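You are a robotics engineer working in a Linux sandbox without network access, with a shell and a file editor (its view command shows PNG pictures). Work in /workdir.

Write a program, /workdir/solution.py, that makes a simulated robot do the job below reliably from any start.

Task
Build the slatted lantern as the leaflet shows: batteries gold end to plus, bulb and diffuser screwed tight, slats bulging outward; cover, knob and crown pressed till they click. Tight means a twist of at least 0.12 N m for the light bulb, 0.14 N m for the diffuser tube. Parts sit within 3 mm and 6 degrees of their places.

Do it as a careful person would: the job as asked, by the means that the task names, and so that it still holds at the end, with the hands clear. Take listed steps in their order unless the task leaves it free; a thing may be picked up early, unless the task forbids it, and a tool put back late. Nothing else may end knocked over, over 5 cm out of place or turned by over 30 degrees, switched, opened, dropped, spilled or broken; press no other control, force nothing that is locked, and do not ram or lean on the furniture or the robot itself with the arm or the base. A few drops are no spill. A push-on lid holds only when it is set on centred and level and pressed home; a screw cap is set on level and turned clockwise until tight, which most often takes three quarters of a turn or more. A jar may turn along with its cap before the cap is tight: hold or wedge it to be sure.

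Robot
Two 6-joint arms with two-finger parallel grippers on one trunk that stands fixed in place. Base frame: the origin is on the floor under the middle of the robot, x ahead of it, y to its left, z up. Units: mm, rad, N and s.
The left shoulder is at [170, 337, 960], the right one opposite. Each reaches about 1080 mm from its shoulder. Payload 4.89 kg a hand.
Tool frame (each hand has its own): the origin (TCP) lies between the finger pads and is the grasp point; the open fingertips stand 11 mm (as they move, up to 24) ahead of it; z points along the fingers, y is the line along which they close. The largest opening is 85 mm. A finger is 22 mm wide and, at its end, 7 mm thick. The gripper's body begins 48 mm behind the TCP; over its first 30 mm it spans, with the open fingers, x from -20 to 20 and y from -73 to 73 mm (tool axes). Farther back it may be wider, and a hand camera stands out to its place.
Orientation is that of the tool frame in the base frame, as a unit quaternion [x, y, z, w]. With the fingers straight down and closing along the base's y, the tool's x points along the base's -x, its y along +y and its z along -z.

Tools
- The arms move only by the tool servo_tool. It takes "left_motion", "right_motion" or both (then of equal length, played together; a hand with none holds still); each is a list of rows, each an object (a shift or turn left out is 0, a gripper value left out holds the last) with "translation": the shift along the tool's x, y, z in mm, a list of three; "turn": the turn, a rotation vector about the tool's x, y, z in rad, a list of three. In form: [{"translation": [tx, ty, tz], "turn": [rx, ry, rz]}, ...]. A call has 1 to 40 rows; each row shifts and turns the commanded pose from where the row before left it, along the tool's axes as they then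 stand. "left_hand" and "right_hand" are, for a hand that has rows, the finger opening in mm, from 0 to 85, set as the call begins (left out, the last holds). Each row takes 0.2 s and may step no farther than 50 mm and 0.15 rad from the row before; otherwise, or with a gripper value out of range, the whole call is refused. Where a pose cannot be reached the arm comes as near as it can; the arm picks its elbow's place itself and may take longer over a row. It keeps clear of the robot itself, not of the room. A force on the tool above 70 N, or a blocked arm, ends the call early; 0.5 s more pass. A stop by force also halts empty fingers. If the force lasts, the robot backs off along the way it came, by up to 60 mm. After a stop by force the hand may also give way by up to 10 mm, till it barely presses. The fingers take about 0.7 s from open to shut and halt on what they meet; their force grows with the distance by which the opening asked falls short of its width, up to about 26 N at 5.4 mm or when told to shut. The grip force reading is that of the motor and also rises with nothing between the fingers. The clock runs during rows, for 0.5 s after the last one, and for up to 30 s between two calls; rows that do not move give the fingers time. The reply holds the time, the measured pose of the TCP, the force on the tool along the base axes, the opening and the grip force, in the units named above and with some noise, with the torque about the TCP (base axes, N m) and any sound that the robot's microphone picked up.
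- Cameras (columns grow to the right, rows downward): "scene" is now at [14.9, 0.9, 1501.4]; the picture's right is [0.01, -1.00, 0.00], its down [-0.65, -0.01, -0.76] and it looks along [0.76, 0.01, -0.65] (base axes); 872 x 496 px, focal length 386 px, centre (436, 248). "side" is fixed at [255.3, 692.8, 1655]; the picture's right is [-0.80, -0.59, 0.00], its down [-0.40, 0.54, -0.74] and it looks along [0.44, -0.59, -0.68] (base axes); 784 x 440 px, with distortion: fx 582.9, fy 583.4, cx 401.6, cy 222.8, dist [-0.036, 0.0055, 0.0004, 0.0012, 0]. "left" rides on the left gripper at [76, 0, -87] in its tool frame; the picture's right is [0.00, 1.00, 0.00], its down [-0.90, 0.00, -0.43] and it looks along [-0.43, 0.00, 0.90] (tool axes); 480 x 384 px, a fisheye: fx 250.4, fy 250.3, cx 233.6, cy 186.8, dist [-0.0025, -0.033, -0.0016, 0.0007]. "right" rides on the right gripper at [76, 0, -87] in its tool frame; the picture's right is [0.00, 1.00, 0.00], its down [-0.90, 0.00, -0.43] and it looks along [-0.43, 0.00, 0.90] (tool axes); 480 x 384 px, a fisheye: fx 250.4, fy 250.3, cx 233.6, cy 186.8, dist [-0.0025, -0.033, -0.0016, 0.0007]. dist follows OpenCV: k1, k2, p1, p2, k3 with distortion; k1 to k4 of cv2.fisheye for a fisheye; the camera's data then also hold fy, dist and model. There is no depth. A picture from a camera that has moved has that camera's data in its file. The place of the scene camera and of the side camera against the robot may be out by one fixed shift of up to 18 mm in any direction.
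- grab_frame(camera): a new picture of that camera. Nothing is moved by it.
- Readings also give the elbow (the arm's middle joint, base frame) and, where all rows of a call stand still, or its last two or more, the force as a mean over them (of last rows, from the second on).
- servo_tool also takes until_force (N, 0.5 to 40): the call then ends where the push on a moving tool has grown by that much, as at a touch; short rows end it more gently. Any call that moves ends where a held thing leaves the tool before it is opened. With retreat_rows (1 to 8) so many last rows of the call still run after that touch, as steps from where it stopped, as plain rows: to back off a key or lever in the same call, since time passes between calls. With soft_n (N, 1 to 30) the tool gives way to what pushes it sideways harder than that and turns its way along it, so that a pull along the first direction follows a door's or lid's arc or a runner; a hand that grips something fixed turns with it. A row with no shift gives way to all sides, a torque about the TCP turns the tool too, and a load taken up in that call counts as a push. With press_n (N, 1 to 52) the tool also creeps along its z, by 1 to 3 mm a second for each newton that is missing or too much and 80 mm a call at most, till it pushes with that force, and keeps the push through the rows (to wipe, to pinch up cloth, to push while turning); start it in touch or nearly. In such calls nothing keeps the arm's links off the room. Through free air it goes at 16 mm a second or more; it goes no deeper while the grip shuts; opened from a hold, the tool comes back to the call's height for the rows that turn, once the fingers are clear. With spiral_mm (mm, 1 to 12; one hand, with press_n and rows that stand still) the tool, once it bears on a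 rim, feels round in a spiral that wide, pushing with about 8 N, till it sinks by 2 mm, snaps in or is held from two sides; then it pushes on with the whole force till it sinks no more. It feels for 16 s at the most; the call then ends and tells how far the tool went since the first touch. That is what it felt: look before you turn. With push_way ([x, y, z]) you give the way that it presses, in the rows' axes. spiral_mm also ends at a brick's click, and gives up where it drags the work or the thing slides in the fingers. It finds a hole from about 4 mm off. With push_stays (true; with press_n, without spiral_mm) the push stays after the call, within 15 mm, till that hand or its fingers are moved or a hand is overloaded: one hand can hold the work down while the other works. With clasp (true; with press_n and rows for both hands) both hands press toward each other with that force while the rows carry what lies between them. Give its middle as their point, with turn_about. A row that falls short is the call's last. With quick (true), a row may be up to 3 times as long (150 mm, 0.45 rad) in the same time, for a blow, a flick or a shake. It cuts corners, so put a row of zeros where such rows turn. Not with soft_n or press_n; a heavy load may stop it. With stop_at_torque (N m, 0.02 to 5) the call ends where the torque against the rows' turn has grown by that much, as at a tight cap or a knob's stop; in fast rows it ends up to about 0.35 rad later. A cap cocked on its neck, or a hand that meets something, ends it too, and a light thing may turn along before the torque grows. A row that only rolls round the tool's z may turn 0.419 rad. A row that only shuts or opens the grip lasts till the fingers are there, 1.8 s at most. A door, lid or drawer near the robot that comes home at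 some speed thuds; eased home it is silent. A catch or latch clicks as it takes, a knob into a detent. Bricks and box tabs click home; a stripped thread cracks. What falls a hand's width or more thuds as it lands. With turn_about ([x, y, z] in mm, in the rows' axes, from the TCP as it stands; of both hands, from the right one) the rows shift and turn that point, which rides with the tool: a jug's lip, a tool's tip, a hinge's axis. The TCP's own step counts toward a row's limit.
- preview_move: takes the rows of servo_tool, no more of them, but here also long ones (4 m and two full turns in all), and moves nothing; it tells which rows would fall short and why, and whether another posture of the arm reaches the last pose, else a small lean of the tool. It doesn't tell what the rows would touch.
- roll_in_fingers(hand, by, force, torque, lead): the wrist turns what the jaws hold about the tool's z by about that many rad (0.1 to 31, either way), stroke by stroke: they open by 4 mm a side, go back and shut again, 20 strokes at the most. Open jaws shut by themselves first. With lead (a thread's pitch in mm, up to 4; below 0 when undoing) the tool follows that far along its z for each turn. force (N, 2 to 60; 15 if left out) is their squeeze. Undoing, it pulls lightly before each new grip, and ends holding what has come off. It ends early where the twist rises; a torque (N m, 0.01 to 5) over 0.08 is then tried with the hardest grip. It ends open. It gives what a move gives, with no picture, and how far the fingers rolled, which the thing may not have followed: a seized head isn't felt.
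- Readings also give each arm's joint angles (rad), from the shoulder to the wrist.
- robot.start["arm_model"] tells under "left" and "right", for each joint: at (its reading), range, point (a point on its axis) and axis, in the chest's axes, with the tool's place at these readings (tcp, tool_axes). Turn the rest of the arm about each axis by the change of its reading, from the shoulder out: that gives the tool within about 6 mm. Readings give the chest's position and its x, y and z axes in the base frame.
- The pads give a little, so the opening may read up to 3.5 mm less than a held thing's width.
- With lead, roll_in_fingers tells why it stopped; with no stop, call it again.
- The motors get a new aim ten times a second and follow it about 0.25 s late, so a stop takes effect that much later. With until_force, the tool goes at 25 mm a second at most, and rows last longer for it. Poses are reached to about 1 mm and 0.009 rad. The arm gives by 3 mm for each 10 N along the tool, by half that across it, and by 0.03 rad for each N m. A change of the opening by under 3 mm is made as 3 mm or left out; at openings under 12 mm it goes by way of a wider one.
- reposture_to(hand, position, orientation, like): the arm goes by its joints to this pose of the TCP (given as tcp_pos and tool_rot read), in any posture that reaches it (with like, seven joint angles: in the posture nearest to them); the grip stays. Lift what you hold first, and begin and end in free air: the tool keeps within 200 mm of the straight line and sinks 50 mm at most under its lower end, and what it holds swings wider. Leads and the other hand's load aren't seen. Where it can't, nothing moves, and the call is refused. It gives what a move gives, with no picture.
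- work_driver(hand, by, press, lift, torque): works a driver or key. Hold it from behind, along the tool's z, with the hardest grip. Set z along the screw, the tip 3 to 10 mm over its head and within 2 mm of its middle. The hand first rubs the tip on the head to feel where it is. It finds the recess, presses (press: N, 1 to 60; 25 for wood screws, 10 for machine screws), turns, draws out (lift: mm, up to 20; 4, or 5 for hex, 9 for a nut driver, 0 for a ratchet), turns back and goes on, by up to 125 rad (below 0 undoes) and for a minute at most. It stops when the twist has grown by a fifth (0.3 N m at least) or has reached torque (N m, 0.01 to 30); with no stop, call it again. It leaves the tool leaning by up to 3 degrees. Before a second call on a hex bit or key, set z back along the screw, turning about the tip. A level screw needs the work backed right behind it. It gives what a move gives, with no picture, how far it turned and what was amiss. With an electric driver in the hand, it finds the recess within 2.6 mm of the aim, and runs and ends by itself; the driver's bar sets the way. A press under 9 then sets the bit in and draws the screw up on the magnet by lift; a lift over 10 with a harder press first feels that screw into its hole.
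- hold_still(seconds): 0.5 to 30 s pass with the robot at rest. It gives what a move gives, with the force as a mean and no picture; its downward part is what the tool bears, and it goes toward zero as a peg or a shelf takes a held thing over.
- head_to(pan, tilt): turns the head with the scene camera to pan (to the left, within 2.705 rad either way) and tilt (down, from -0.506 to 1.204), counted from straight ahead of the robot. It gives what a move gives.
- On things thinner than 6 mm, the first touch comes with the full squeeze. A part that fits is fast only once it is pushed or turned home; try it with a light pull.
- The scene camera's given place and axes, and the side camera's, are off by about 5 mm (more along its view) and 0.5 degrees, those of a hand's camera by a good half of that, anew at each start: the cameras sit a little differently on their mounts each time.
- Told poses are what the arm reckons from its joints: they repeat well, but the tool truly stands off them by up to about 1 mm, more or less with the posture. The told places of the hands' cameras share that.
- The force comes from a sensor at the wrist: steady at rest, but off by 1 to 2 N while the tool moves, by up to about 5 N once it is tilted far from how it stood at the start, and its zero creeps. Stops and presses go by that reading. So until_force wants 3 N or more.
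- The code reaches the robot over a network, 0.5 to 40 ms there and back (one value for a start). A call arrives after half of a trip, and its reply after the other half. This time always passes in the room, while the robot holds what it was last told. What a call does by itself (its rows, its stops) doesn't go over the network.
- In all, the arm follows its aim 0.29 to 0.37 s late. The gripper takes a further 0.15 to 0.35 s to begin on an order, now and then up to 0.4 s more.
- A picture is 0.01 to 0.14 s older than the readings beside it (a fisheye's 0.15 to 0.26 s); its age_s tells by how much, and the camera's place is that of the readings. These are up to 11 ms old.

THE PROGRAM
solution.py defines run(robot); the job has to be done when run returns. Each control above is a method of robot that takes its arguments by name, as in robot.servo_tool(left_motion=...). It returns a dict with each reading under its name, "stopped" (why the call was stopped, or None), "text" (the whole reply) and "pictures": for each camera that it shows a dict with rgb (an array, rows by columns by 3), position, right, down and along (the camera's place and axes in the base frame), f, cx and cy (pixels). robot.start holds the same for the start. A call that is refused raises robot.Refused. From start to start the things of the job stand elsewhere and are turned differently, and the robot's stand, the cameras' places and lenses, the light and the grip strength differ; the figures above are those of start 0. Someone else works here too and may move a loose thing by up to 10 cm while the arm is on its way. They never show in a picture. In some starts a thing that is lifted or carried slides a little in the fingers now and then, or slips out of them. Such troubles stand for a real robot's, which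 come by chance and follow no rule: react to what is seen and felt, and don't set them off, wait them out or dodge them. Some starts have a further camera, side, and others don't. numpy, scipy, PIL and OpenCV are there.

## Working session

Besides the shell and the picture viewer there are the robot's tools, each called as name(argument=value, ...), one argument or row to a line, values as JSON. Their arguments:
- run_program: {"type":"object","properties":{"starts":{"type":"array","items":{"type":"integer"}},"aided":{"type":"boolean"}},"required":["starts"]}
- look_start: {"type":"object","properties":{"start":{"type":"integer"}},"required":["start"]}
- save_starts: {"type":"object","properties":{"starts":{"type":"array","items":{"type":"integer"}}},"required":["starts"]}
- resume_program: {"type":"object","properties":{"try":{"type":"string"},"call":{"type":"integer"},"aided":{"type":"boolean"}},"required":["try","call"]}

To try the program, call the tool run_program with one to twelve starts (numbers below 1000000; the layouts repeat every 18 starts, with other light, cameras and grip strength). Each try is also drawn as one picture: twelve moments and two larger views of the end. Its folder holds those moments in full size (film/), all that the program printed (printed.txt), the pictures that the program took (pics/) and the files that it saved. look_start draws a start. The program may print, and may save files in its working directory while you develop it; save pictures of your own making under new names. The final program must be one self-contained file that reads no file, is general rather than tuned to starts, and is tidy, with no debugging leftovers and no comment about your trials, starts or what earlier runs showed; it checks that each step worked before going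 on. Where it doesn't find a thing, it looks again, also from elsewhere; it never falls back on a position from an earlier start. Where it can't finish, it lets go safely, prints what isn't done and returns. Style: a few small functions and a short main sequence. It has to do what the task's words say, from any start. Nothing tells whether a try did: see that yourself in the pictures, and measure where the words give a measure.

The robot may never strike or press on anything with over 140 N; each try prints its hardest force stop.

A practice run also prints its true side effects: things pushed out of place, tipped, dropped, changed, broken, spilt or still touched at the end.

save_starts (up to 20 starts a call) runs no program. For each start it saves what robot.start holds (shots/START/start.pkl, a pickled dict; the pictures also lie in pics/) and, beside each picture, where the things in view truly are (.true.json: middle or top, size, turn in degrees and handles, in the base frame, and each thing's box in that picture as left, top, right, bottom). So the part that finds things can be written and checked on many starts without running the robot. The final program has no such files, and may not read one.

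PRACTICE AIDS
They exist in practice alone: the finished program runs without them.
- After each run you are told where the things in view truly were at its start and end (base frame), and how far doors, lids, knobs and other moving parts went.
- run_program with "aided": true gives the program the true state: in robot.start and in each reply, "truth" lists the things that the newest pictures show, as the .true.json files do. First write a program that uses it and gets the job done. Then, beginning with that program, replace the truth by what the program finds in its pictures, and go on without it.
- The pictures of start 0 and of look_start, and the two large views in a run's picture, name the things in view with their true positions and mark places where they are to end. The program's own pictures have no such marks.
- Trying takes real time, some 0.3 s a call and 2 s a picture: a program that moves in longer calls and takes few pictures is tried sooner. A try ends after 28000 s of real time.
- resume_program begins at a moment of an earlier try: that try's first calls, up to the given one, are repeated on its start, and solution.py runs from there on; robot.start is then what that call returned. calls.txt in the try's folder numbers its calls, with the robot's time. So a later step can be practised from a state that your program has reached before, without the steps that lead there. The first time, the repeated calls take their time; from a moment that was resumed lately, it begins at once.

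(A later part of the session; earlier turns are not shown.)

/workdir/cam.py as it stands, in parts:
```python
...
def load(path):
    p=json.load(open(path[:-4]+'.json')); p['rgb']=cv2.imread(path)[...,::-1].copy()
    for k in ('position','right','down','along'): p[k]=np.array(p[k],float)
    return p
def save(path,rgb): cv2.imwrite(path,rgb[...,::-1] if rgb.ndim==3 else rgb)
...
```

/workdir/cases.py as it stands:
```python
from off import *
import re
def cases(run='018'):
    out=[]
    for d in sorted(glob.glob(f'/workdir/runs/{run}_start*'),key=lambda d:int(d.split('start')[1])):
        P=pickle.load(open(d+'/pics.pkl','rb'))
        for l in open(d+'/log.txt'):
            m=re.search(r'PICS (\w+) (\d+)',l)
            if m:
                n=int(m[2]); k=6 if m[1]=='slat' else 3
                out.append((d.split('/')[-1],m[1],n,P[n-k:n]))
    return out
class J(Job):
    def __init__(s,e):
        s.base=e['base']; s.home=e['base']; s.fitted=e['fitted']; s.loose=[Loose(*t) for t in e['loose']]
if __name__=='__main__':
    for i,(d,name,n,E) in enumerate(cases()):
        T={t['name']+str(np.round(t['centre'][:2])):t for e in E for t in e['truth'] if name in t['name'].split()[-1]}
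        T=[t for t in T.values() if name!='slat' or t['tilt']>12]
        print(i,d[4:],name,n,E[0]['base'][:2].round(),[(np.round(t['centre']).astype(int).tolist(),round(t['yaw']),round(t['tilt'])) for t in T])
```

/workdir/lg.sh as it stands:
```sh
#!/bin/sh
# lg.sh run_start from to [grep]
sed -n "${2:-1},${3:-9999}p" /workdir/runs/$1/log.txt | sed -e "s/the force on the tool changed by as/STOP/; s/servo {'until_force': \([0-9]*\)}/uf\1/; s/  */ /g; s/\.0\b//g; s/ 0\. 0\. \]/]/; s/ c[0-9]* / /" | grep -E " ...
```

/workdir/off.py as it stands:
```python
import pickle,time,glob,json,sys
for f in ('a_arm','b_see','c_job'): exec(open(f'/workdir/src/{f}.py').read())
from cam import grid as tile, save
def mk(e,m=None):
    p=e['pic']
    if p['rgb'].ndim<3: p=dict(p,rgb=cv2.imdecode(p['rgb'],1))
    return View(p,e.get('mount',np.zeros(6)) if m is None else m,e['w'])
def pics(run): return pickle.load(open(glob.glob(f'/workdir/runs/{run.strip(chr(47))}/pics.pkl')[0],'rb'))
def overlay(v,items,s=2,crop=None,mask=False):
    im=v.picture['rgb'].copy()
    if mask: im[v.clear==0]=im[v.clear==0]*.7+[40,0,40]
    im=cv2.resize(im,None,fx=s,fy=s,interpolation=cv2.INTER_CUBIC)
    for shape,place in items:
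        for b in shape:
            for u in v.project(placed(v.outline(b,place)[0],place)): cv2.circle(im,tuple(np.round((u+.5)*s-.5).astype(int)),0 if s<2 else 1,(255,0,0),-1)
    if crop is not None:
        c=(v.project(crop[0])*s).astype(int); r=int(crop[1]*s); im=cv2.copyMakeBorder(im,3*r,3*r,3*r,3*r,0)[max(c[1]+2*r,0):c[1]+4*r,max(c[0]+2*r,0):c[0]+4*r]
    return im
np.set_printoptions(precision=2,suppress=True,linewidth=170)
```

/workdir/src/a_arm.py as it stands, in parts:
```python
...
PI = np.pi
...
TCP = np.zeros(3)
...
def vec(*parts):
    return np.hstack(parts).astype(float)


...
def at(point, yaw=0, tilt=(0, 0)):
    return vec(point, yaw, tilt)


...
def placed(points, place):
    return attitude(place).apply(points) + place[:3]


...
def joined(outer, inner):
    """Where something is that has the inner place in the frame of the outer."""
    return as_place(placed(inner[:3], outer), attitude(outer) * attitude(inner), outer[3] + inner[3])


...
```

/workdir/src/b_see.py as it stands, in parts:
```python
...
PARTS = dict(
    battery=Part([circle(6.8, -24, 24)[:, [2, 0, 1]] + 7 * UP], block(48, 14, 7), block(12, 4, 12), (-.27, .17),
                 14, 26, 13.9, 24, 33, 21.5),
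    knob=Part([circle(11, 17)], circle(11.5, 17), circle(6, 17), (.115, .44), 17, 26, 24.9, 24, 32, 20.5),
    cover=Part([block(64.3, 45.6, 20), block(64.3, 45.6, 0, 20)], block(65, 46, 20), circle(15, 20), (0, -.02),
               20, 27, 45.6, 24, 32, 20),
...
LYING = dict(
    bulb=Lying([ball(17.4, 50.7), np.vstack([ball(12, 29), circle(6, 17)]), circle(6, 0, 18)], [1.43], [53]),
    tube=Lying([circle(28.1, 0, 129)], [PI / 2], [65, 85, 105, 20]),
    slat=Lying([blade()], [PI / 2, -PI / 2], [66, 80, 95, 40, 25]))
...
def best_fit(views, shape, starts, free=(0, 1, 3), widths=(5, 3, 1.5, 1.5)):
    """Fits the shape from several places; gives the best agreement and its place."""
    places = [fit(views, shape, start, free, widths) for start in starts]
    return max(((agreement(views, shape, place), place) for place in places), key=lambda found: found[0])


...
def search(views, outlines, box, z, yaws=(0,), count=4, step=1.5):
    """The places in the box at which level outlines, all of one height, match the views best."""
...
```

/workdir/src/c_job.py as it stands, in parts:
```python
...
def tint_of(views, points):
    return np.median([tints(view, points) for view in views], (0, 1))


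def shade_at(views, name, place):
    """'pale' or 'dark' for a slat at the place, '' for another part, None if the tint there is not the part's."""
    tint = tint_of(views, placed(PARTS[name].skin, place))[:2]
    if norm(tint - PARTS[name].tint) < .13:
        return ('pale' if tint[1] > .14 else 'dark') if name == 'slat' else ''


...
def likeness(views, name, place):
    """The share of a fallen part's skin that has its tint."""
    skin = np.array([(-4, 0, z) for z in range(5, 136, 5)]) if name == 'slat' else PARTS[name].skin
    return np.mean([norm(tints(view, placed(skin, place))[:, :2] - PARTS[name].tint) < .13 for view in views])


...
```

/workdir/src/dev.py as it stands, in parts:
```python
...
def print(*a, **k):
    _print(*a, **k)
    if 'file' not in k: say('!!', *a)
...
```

```bash
cd /workdir && cat > t20.py <<'E'
from cases import *
ims=[]
for run,k,c in (('020_start0',100,(878,162,762)),('020_start3',37,(915,207,804)),('020_start3',68,(861,214,751)),('020_start7',37,(736,150,763)),('020_start1',37,(787,26,776)),('020_start1',71,(634,60,754))):
    P=pics(run)
    for j in (k-3,k-2,k-1,k): ims.append(cv2.resize(overlay(mk(P[j]),[],2,(vec(c),70)),(280,280)))
save('v/a.png',tile(ims,8))
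E
python3 t20.py
```

```text
(no output)
```

View /workdir/v/a.png

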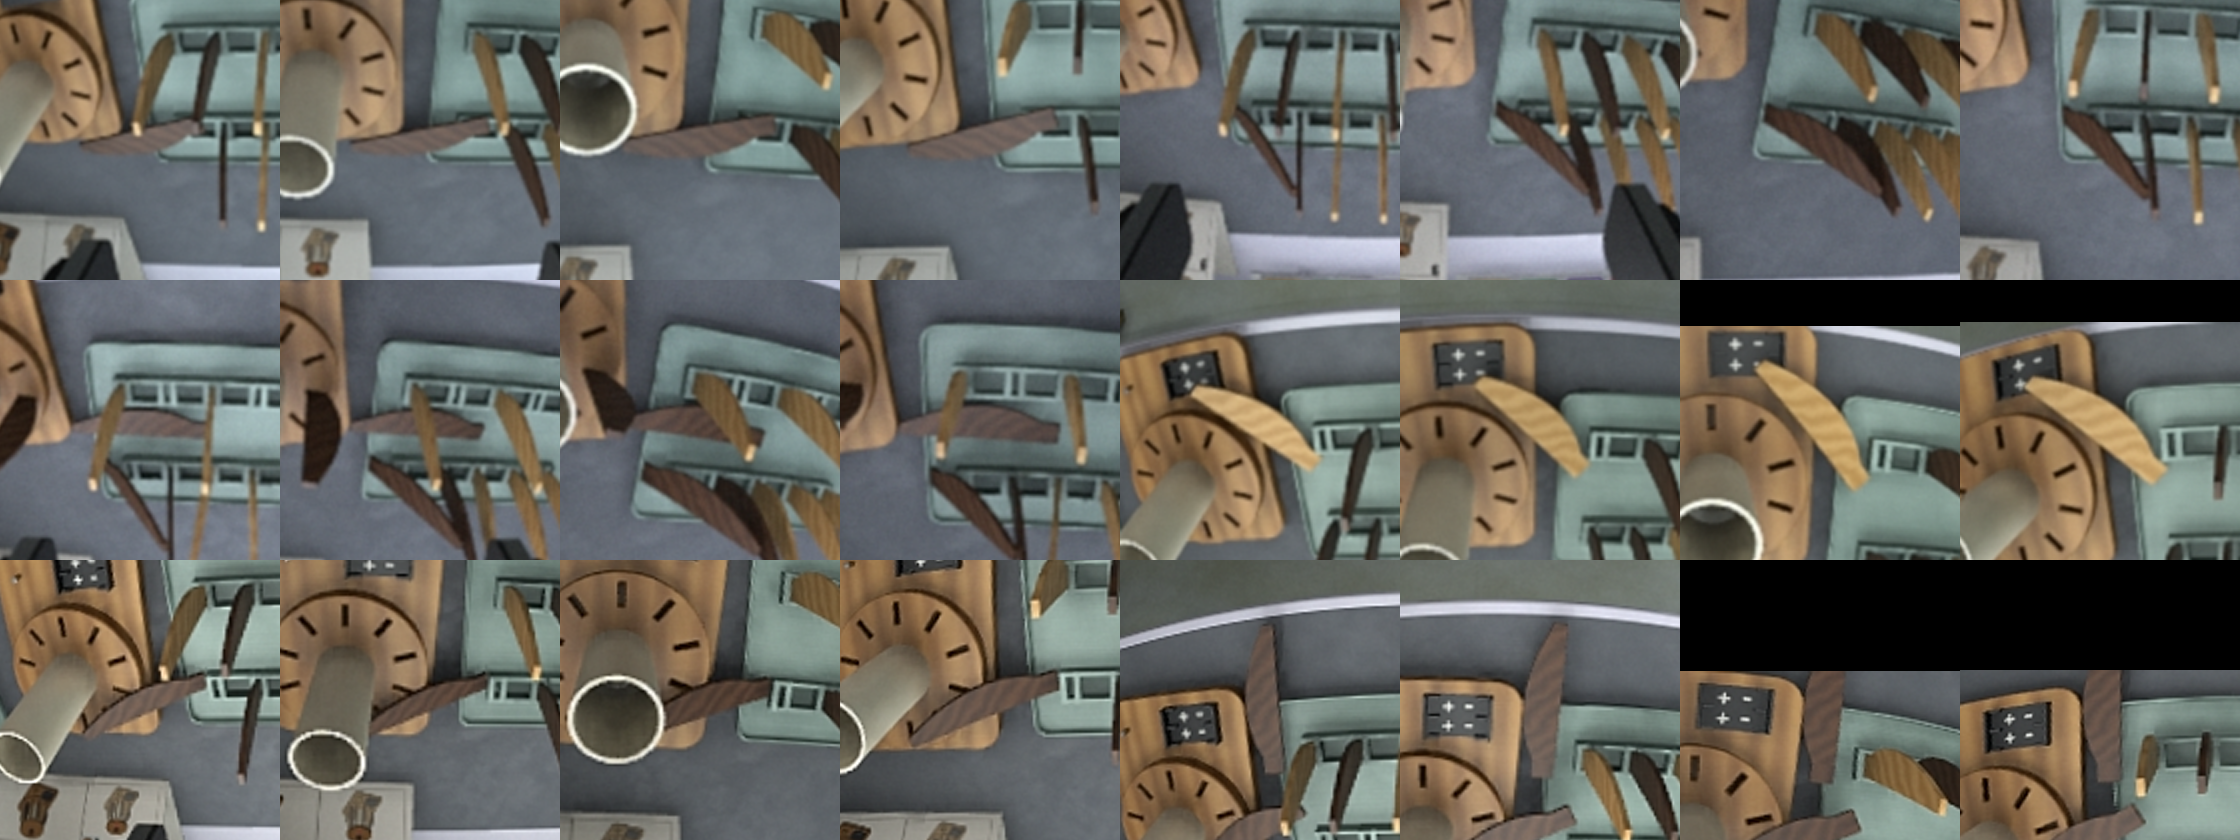

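```bash
cd /workdir
cat > t21.py <<'E'
from cases import *
import sys,re
def cases2(run='020'):
    out=[]
    for d in sorted(glob.glob(f'/workdir/runs/{run}_start*'),key=lambda d:int(d.split('start')[1])):
        P=pickle.load(open(d+'/pics.pkl','rb')); fresh=None
        for l in open(d+'/log.txt'):
            if 'DROPPED' in l: fresh=1
            m=re.search(r'p(\d+)\]\s+fallen (\w+)',l)
            if m and fresh:
                k=int(m[1]); fresh=None; held=[e['held'] for e in P[:k] if e['held']]
                out.append((d.split('/')[-1],m[2],k,P[k-3:k+1]))
    return out
if __name__=='__main__':
  for d,name,k,E in cases2():
    if name!='slat': continue
    job=J(E[0]); V=[mk(e) for e in E]
    T={str(np.round(np.array(t['centre'][:2])/8)):t for e in E for t in e['truth'] if 'slat' in t['name'] and t['tilt']>40 and t['centre'][2]>700}
    for t in T.values():
        c=vec(t['centre']); best=(0,None)
        for pitch in (PI/2,-PI/2):
            rest=joined(at(TCP,0,(pitch,0)),at((10.3,0,-71.5)))
            for dy in (0,PI):
                r=best_fit(V,LYING['slat'].shape,[joined(at(c,np.radians(t['yaw'])+dy,),joined(at(TCP,0,(a,0)),rest)) for a in (0,.25,-.25)],range(6))
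                if r[0]>best[0]: best=r
        print(d,k,t['name'],c,t['tilt'],round(best[0],2),'L',round(likeness(V,'slat',best[1]),2),tint_of(V,placed(PARTS['slat'].skin,best[1])),shade_at(V,'slat',best[1]))
E
python3 t21.py; ./lg.sh 020_start2 1 9999 'handed|touch' | tail -8; ./lg.sh 020_start5 1 9999 'handed|touch' | tail -3
```

```text
020_start0 100 dark slat [878. 162. 762.] 89 0.84 L 0.99 [0.09 0.04 0.88] dark
020_start1 37 dark slat [787.  26. 776.] 68 0.84 L 0.98 [0.1  0.05 0.83] dark
020_start1 59 dark slat [634.  76. 754.] 90 0.89 L 0.86 [0.09 0.04 0.77] dark
020_start1 59 dark slat [759.  25. 778.] 90 0.81 L 0.83 [0.08 0.05 0.87] dark
020_start1 89 dark slat [633.  59. 749.] 92 0.74 L 0.86 [0.14 0.08 0.64] dark
020_start1 89 dark slat [759.  25. 778.] 90 0.81 L 0.87 [0.08 0.04 0.86] dark
020_start1 89 pale slat [606. 180. 747.] 94 0.92 L 0.89 [0.12 0.18 1.33] pale
020_start2 86 pale slat [656. 113. 767.] 83 0.92 L 1.0 [0.11 0.16 1.44] pale
020_start3 68 dark slat [861. 214. 751.] 86 0.7 L 0.94 [0.1  0.04 0.91] dark
020_start5 99 pale slat [783.  49. 779.] 90 0.89 L 1.0 [0.11 0.17 1.4 ] pale
020_start7 37 pale slat [736. 150. 763.] 77 0.94 L 1.0 [0.12 0.17 1.35] pale
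020_start7 59 dark slat [921.  93. 742.] 90 0.85 L 0.71 [0.1  0.05 0.72] dark
020_start7 59 pale slat [730. 160. 759.] 81 0.94 L 1.0 [0.12 0.19 1.31] pale
020_start7 71 pale slat [729. 163. 757.] 82 0.71 L 0.94 [0.12 0.18 1.37] pale
020_start7 71 dark slat [739. 163. 766.] 87 0.76 L 0.83 [0.1  0.03 0.9 ] dark
020_start8 37 dark slat [910.  39. 742.] 90 0.86 L 0.94 [0.1  0.06 0.7 ] dark
020_start8 63 dark slat [992.  24. 742.] 90 0.87 L 0.94 [0.12 0.06 0.57] dark
020_start8 63 dark slat [782. 135. 764.] 75 0.84 L 1.0 [0.11 0.05 0.86] dark
020_start8 96 dark slat [749. 130. 767.] 97 0.49 L 0.78 [0.13 0.07 0.57] dark
020_start8 96 dark slat [993.  24. 742.] 90 0.79 L 0.96 [0.11 0.05 0.6 ] dark
020_start8 96 dark slat [785. 137. 763.] 78 0.78 L 1.0 [0.15 0.07 0.55] dark
020_start10 101 dark slat [847. 151. 768.] 77 0.83 L 0.99 [0.11 0.06 0.8 ] dark
020_start12 72 pale slat [845.  78. 779.] 90 0.64 L 0.94 [0.04 0.06 1.15] dark
[253s p40] touch [0.6 0.2 0. ] S
[667s p88] handed [-1.6 -2.5 0.2] true [658, 1, 1070] y-98 t85
[696s p88] handed [-0.4 -2.3 -1.2] true [640, -48, 1032] y-90 t40
[732s p90] touch [ 0.2 -0.4 4.1] S
[1048s p92] touch [-0.7 -0.5 4.1] S
[1459s p94] touch [-0.2 -0.4 4.1] S
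[1803s p96] touch [-0.9 -0.9 4. ] S
[2185s p109] touch [-0.4 0.1 -0. ] S
[859s p101] handed [-1.4 -0.9 2.5] true [643, 0, 1069] y-86 t92
[883s p101] handed [-2.5 0.1 0.4] true [640, -48, 1036] y-89 t47
[925s p103] touch [-0.4 -0.3 1.4] S
```

```bash
cd /workdir && ls && wc -l src/*.py && cat mk.sh
```

```text
D1.pkl
D2.pkl
D2L.pkl
D3.pkl
D3L.pkl
S.pkl
__pycache__
cam.py
cases.py
e1.py
ev.py
exp0.py
exp1.py
fit0.py
lay.py
lg.sh
lib0.py
mk.sh
o1.txt
o2.txt
off.py
pics
run.py
runs
shots
solution.py
src
src_v1
src_v2
src_v3
start0
t1.py
t10.py
t11.py
t12.py
t13.py
t14.py
t15.py
t16.py
t17.py
t18.py
t19.py
t2.py
t20.py
t21.py
t3.py
t4.py
t5.py
t6.py
t7.py
t8.py
t9.py
truthdump.py
v
  199 src/a_arm.py
  280 src/b_see.py
  768 src/c_job.py
   71 src/dev.py
   16 src/drop.py
   35 src/expA.py
   37 src/expB.py
 1406 total
#!/bin/sh
# mk.sh [final | extra files in src]
cd /workdir; cat src/a_arm.py src/b_see.py src/c_job.py > solution.py
[ "$1" = final ] || { cat src/dev.py >> solution.py; for f in "$@"; do cat src/$f.py >> solution.py; done; }
python3 -m py_compile solution.py
```

```bash
cd /workdir && cat src/a_arm.py
```

```text
"""Builds the slatted lantern: the right hand fits the parts from the tray, the left hand the slats.

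Lengths are in mm, angles in rad. The hand frame has the base's axes when the fingers point down and close
along y. A place is (x, y, z, yaw, tilt about x, tilt about y); that of a part is the middle of its underside.
"""
from collections import namedtuple
from contextlib import suppress
from functools import lru_cache

import cv2
import numpy as np
from scipy.optimize import least_squares
from scipy.sparse.csgraph import dijkstra
from scipy.spatial import ConvexHull, cKDTree
from scipy.spatial.transform import Rotation as Rot

PI = np.pi
UP = np.array([0., 0., 1.])
TCP = np.zeros(3)
FINGERTIPS = -24.3 * UP
DOWN = Rot.from_quat([0, 1, 0, 0])
CAMERA, CAMERA_AXES = np.array([-76., 0., 87.]), DOWN * Rot.from_euler('YZ', [-.4445, PI / 2])
TABLE, TRAY, CEILING = 740, 4, 965


class Trouble(Exception):
    """A step did not work."""


# ---------------------------------------------------------------- geometry

def vec(*parts):
    return np.hstack(parts).astype(float)


def norm(v):
    return np.linalg.norm(v, axis=-1)


def heading(angle):
    return vec(np.cos(angle), np.sin(angle), 0)


def nearest(angle, to, period=2 * PI):
    """The angle, give or take whole periods, that lies nearest to another."""
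    return angle + period * np.round((to - angle) / period)


def at(point, yaw=0, tilt=(0, 0)):
    return vec(point, yaw, tilt)


def above(place, z):
    return vec(place[:2], z, place[3:])


def attitude(place):
    return Rot.from_rotvec(vec(place[4:], 0)) * Rot.from_rotvec(place[3] * UP)


def placed(points, place):
    return attitude(place).apply(points) + place[:3]


def as_place(point, R, yaw=0):
    """The place of a point and a rotation, its yaw counted near the one given."""
    up = R.apply(UP)
    tilt = np.cross(UP, up) / np.sinc(np.arccos(min(up[2], 1)) / PI)
    return at(point, nearest((Rot.from_rotvec(-tilt) * R).as_rotvec()[2], yaw), tilt[:2])


def joined(outer, inner):
    """Where something is that has the inner place in the frame of the outer."""
    return as_place(placed(inner[:3], outer), attitude(outer) * attitude(inner), outer[3] + inner[3])


def inverse(place):
    back = attitude(place).inv()
    return as_place(-back.apply(place[:3]), back, -place[3])


# ---------------------------------------------------------------- the arms

class Arm:
    """One arm. It takes a tip, which is a point of the hand frame, to places."""

    def __init__(self, robot, name):
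        self.robot, self.name, self.side = robot, name, 1 if name == 'left' else -1
        self.root = vec(robot.start['arm_model'][name]['point'][0]) + robot.start['chest position']
        self.mount, self.held, self.clicks = np.zeros(6), None, 0
        self.read(robot.start)
        self.aim = self.place

    def read(self, reply):
        value = {key[len(self.name) + 1:]: reply[key] for key in reply if key.startswith(self.name + '_')}
        wound = self.side * (value['joint angles'][6] - value['joint angles'][0])
        self.place = as_place(value['tcp_pos'], Rot.from_quat(value['tool_rot']) * DOWN.inv(), wound)
        self.force, self.twist, self.opening = vec(value['wrist_force']), value['ft_torque'][2], value['opening']
        self.stopped = reply.get('stopped') or ''
        self.clicks += any(sound in str(reply.get('heard')) for sound in ('snap', 'click'))

    def azimuth(self, point):
        x, y = point[:2] - self.root[:2]
        return np.arctan2(y, x) + self.side * np.arcsin(134 / np.hypot(x, y))

    def wound(self, place):
        """The place with its yaw counted within the last joint's range."""
        return at(place[:3], nearest(place[3], self.azimuth(place)), place[4:])

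    def spare(self, place, tip=TCP):
        """How much of the reach is left with the tip at a place."""
        wrist, fingers = placed(242 * UP - tip, place), attitude(place).apply(-UP)
        across = heading(self.azimuth(wrist) + PI / 2)
        link = np.cross(fingers, across)
        return 817 - norm(np.cross(wrist - 100 * link / norm(link) - self.root, across))

    def leaning(self, place, tip=TCP, way=None, margin=6):
        """The place, with the fingers leant outward, or along a given way, as far as it takes to reach it."""
        axis = heading((self.azimuth(place) if way is None else way) - PI / 2)[:2]
        for lean in np.arange(0, .7, .01):
            leant = at(place[:3], place[3], place[4:] + lean * axis)
            if self.spare(leant, tip) > margin:
                return leant
        raise Trouble(f'the {self.name} arm cannot reach {place[:3].round()}')

    def servo(self, rows, opening=None, **options):
        """Plays rows, given as places in the frame of the hand as it then stands."""
        motion = [dict(translation=DOWN.apply(row[:3]).tolist(), turn=DOWN.apply(attitude(row).as_rotvec()).tolist())
                  for row in rows]
        if opening is not None:
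            options[self.name + '_hand'] = opening
        reply = self.robot.servo_tool(**{self.name + '_motion': motion}, **options)
        self.read(reply)
        for row in rows:
            self.aim = joined(self.aim, row)
        if self.stopped or 'press_n' in options or 'out of reach' in reply['text']:
            self.aim = self.place
        if self.held is not None and 'left the tool' in self.stopped:
            raise Trouble(f'the {self.held.name} slipped out of the fingers')

    def play(self, rows, opening=None, **options):
        """Plays any number of rows, until something stops them."""
        for i in range(0, len(rows), 40):
            self.servo(rows[i:i + 40], opening, **options)
            if self.stopped:
                return

    def rows(self, start, end, tip, step):
        """Rows that take the tip along a straight line, and the place of the hand after them."""
        count = int(max(norm((end - joined(start, at(tip)))[:3]) / step, norm((end - start)[3:]) / .14)) + 1
        while True:
            line = np.linspace(joined(start, at(tip)), end, count + 1)[1:]
            path = [start] + [joined(self.leaning(place, tip), at(-tip)) for place in line]
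            rows = [joined(inverse(a), b) for a, b in zip(path, path[1:])]
            if all(norm(row[:3]) < 48 and norm(row[3:]) < .145 for row in rows):
                return rows, path[-1]
            count += 1 + count // 5

    def move(self, *places, tip=TCP, opening=None, step=45, rest=0):
        """Takes the tip through places in free air."""
        rows, start = [], self.aim
        for place in places:
            more, start = self.rows(start, place, tip, step)
            rows += more
        self.play(rows + [at(TCP)] * rest, opening)
        if self.stopped:
            raise Trouble(f'the {self.name} hand was stopped: {self.stopped}')

    def shift(self, by, opening=None, step=45, rest=0, **options):
        """Shifts the hand without turning it; the options are those of servo_tool."""
        count = int(norm(by) / step) + 1
        self.play([at(attitude(self.aim).inv().apply(by / count))] * count + [at(TCP)] * rest, opening, **options)

    def settle(self, place, tip=TCP):
        """Moves in free air, then corrects by the readings until the tip is at the place."""
        self.move(place, tip=tip, rest=2)
        if norm((self.place - self.aim)[3:]) > .008:
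            self.aim = self.place
            self.move(place, tip=tip, rest=2)
        for _ in range(4):
            miss = place[:3] - placed(tip, self.place)
            if norm(miss * [1, 1, .4]) < .3:
                break
            self.shift(miss, rest=2)
        self.aim = self.aim + at(placed(tip, self.place) - placed(tip, self.aim))

    def rise(self, z=CEILING):
        if self.aim[2] < z - 1:
            self.move(above(self.aim, z))

    def grip(self, opening):
        self.servo([at(TCP)], opening)

    def look(self):
        return View(self.robot.grab_frame(camera=self.name)['pictures'][self.name], self.mount, self.opening)

    def park(self):
        self.rise()
        self.move(at((450, self.side * 450, 1050)))
```

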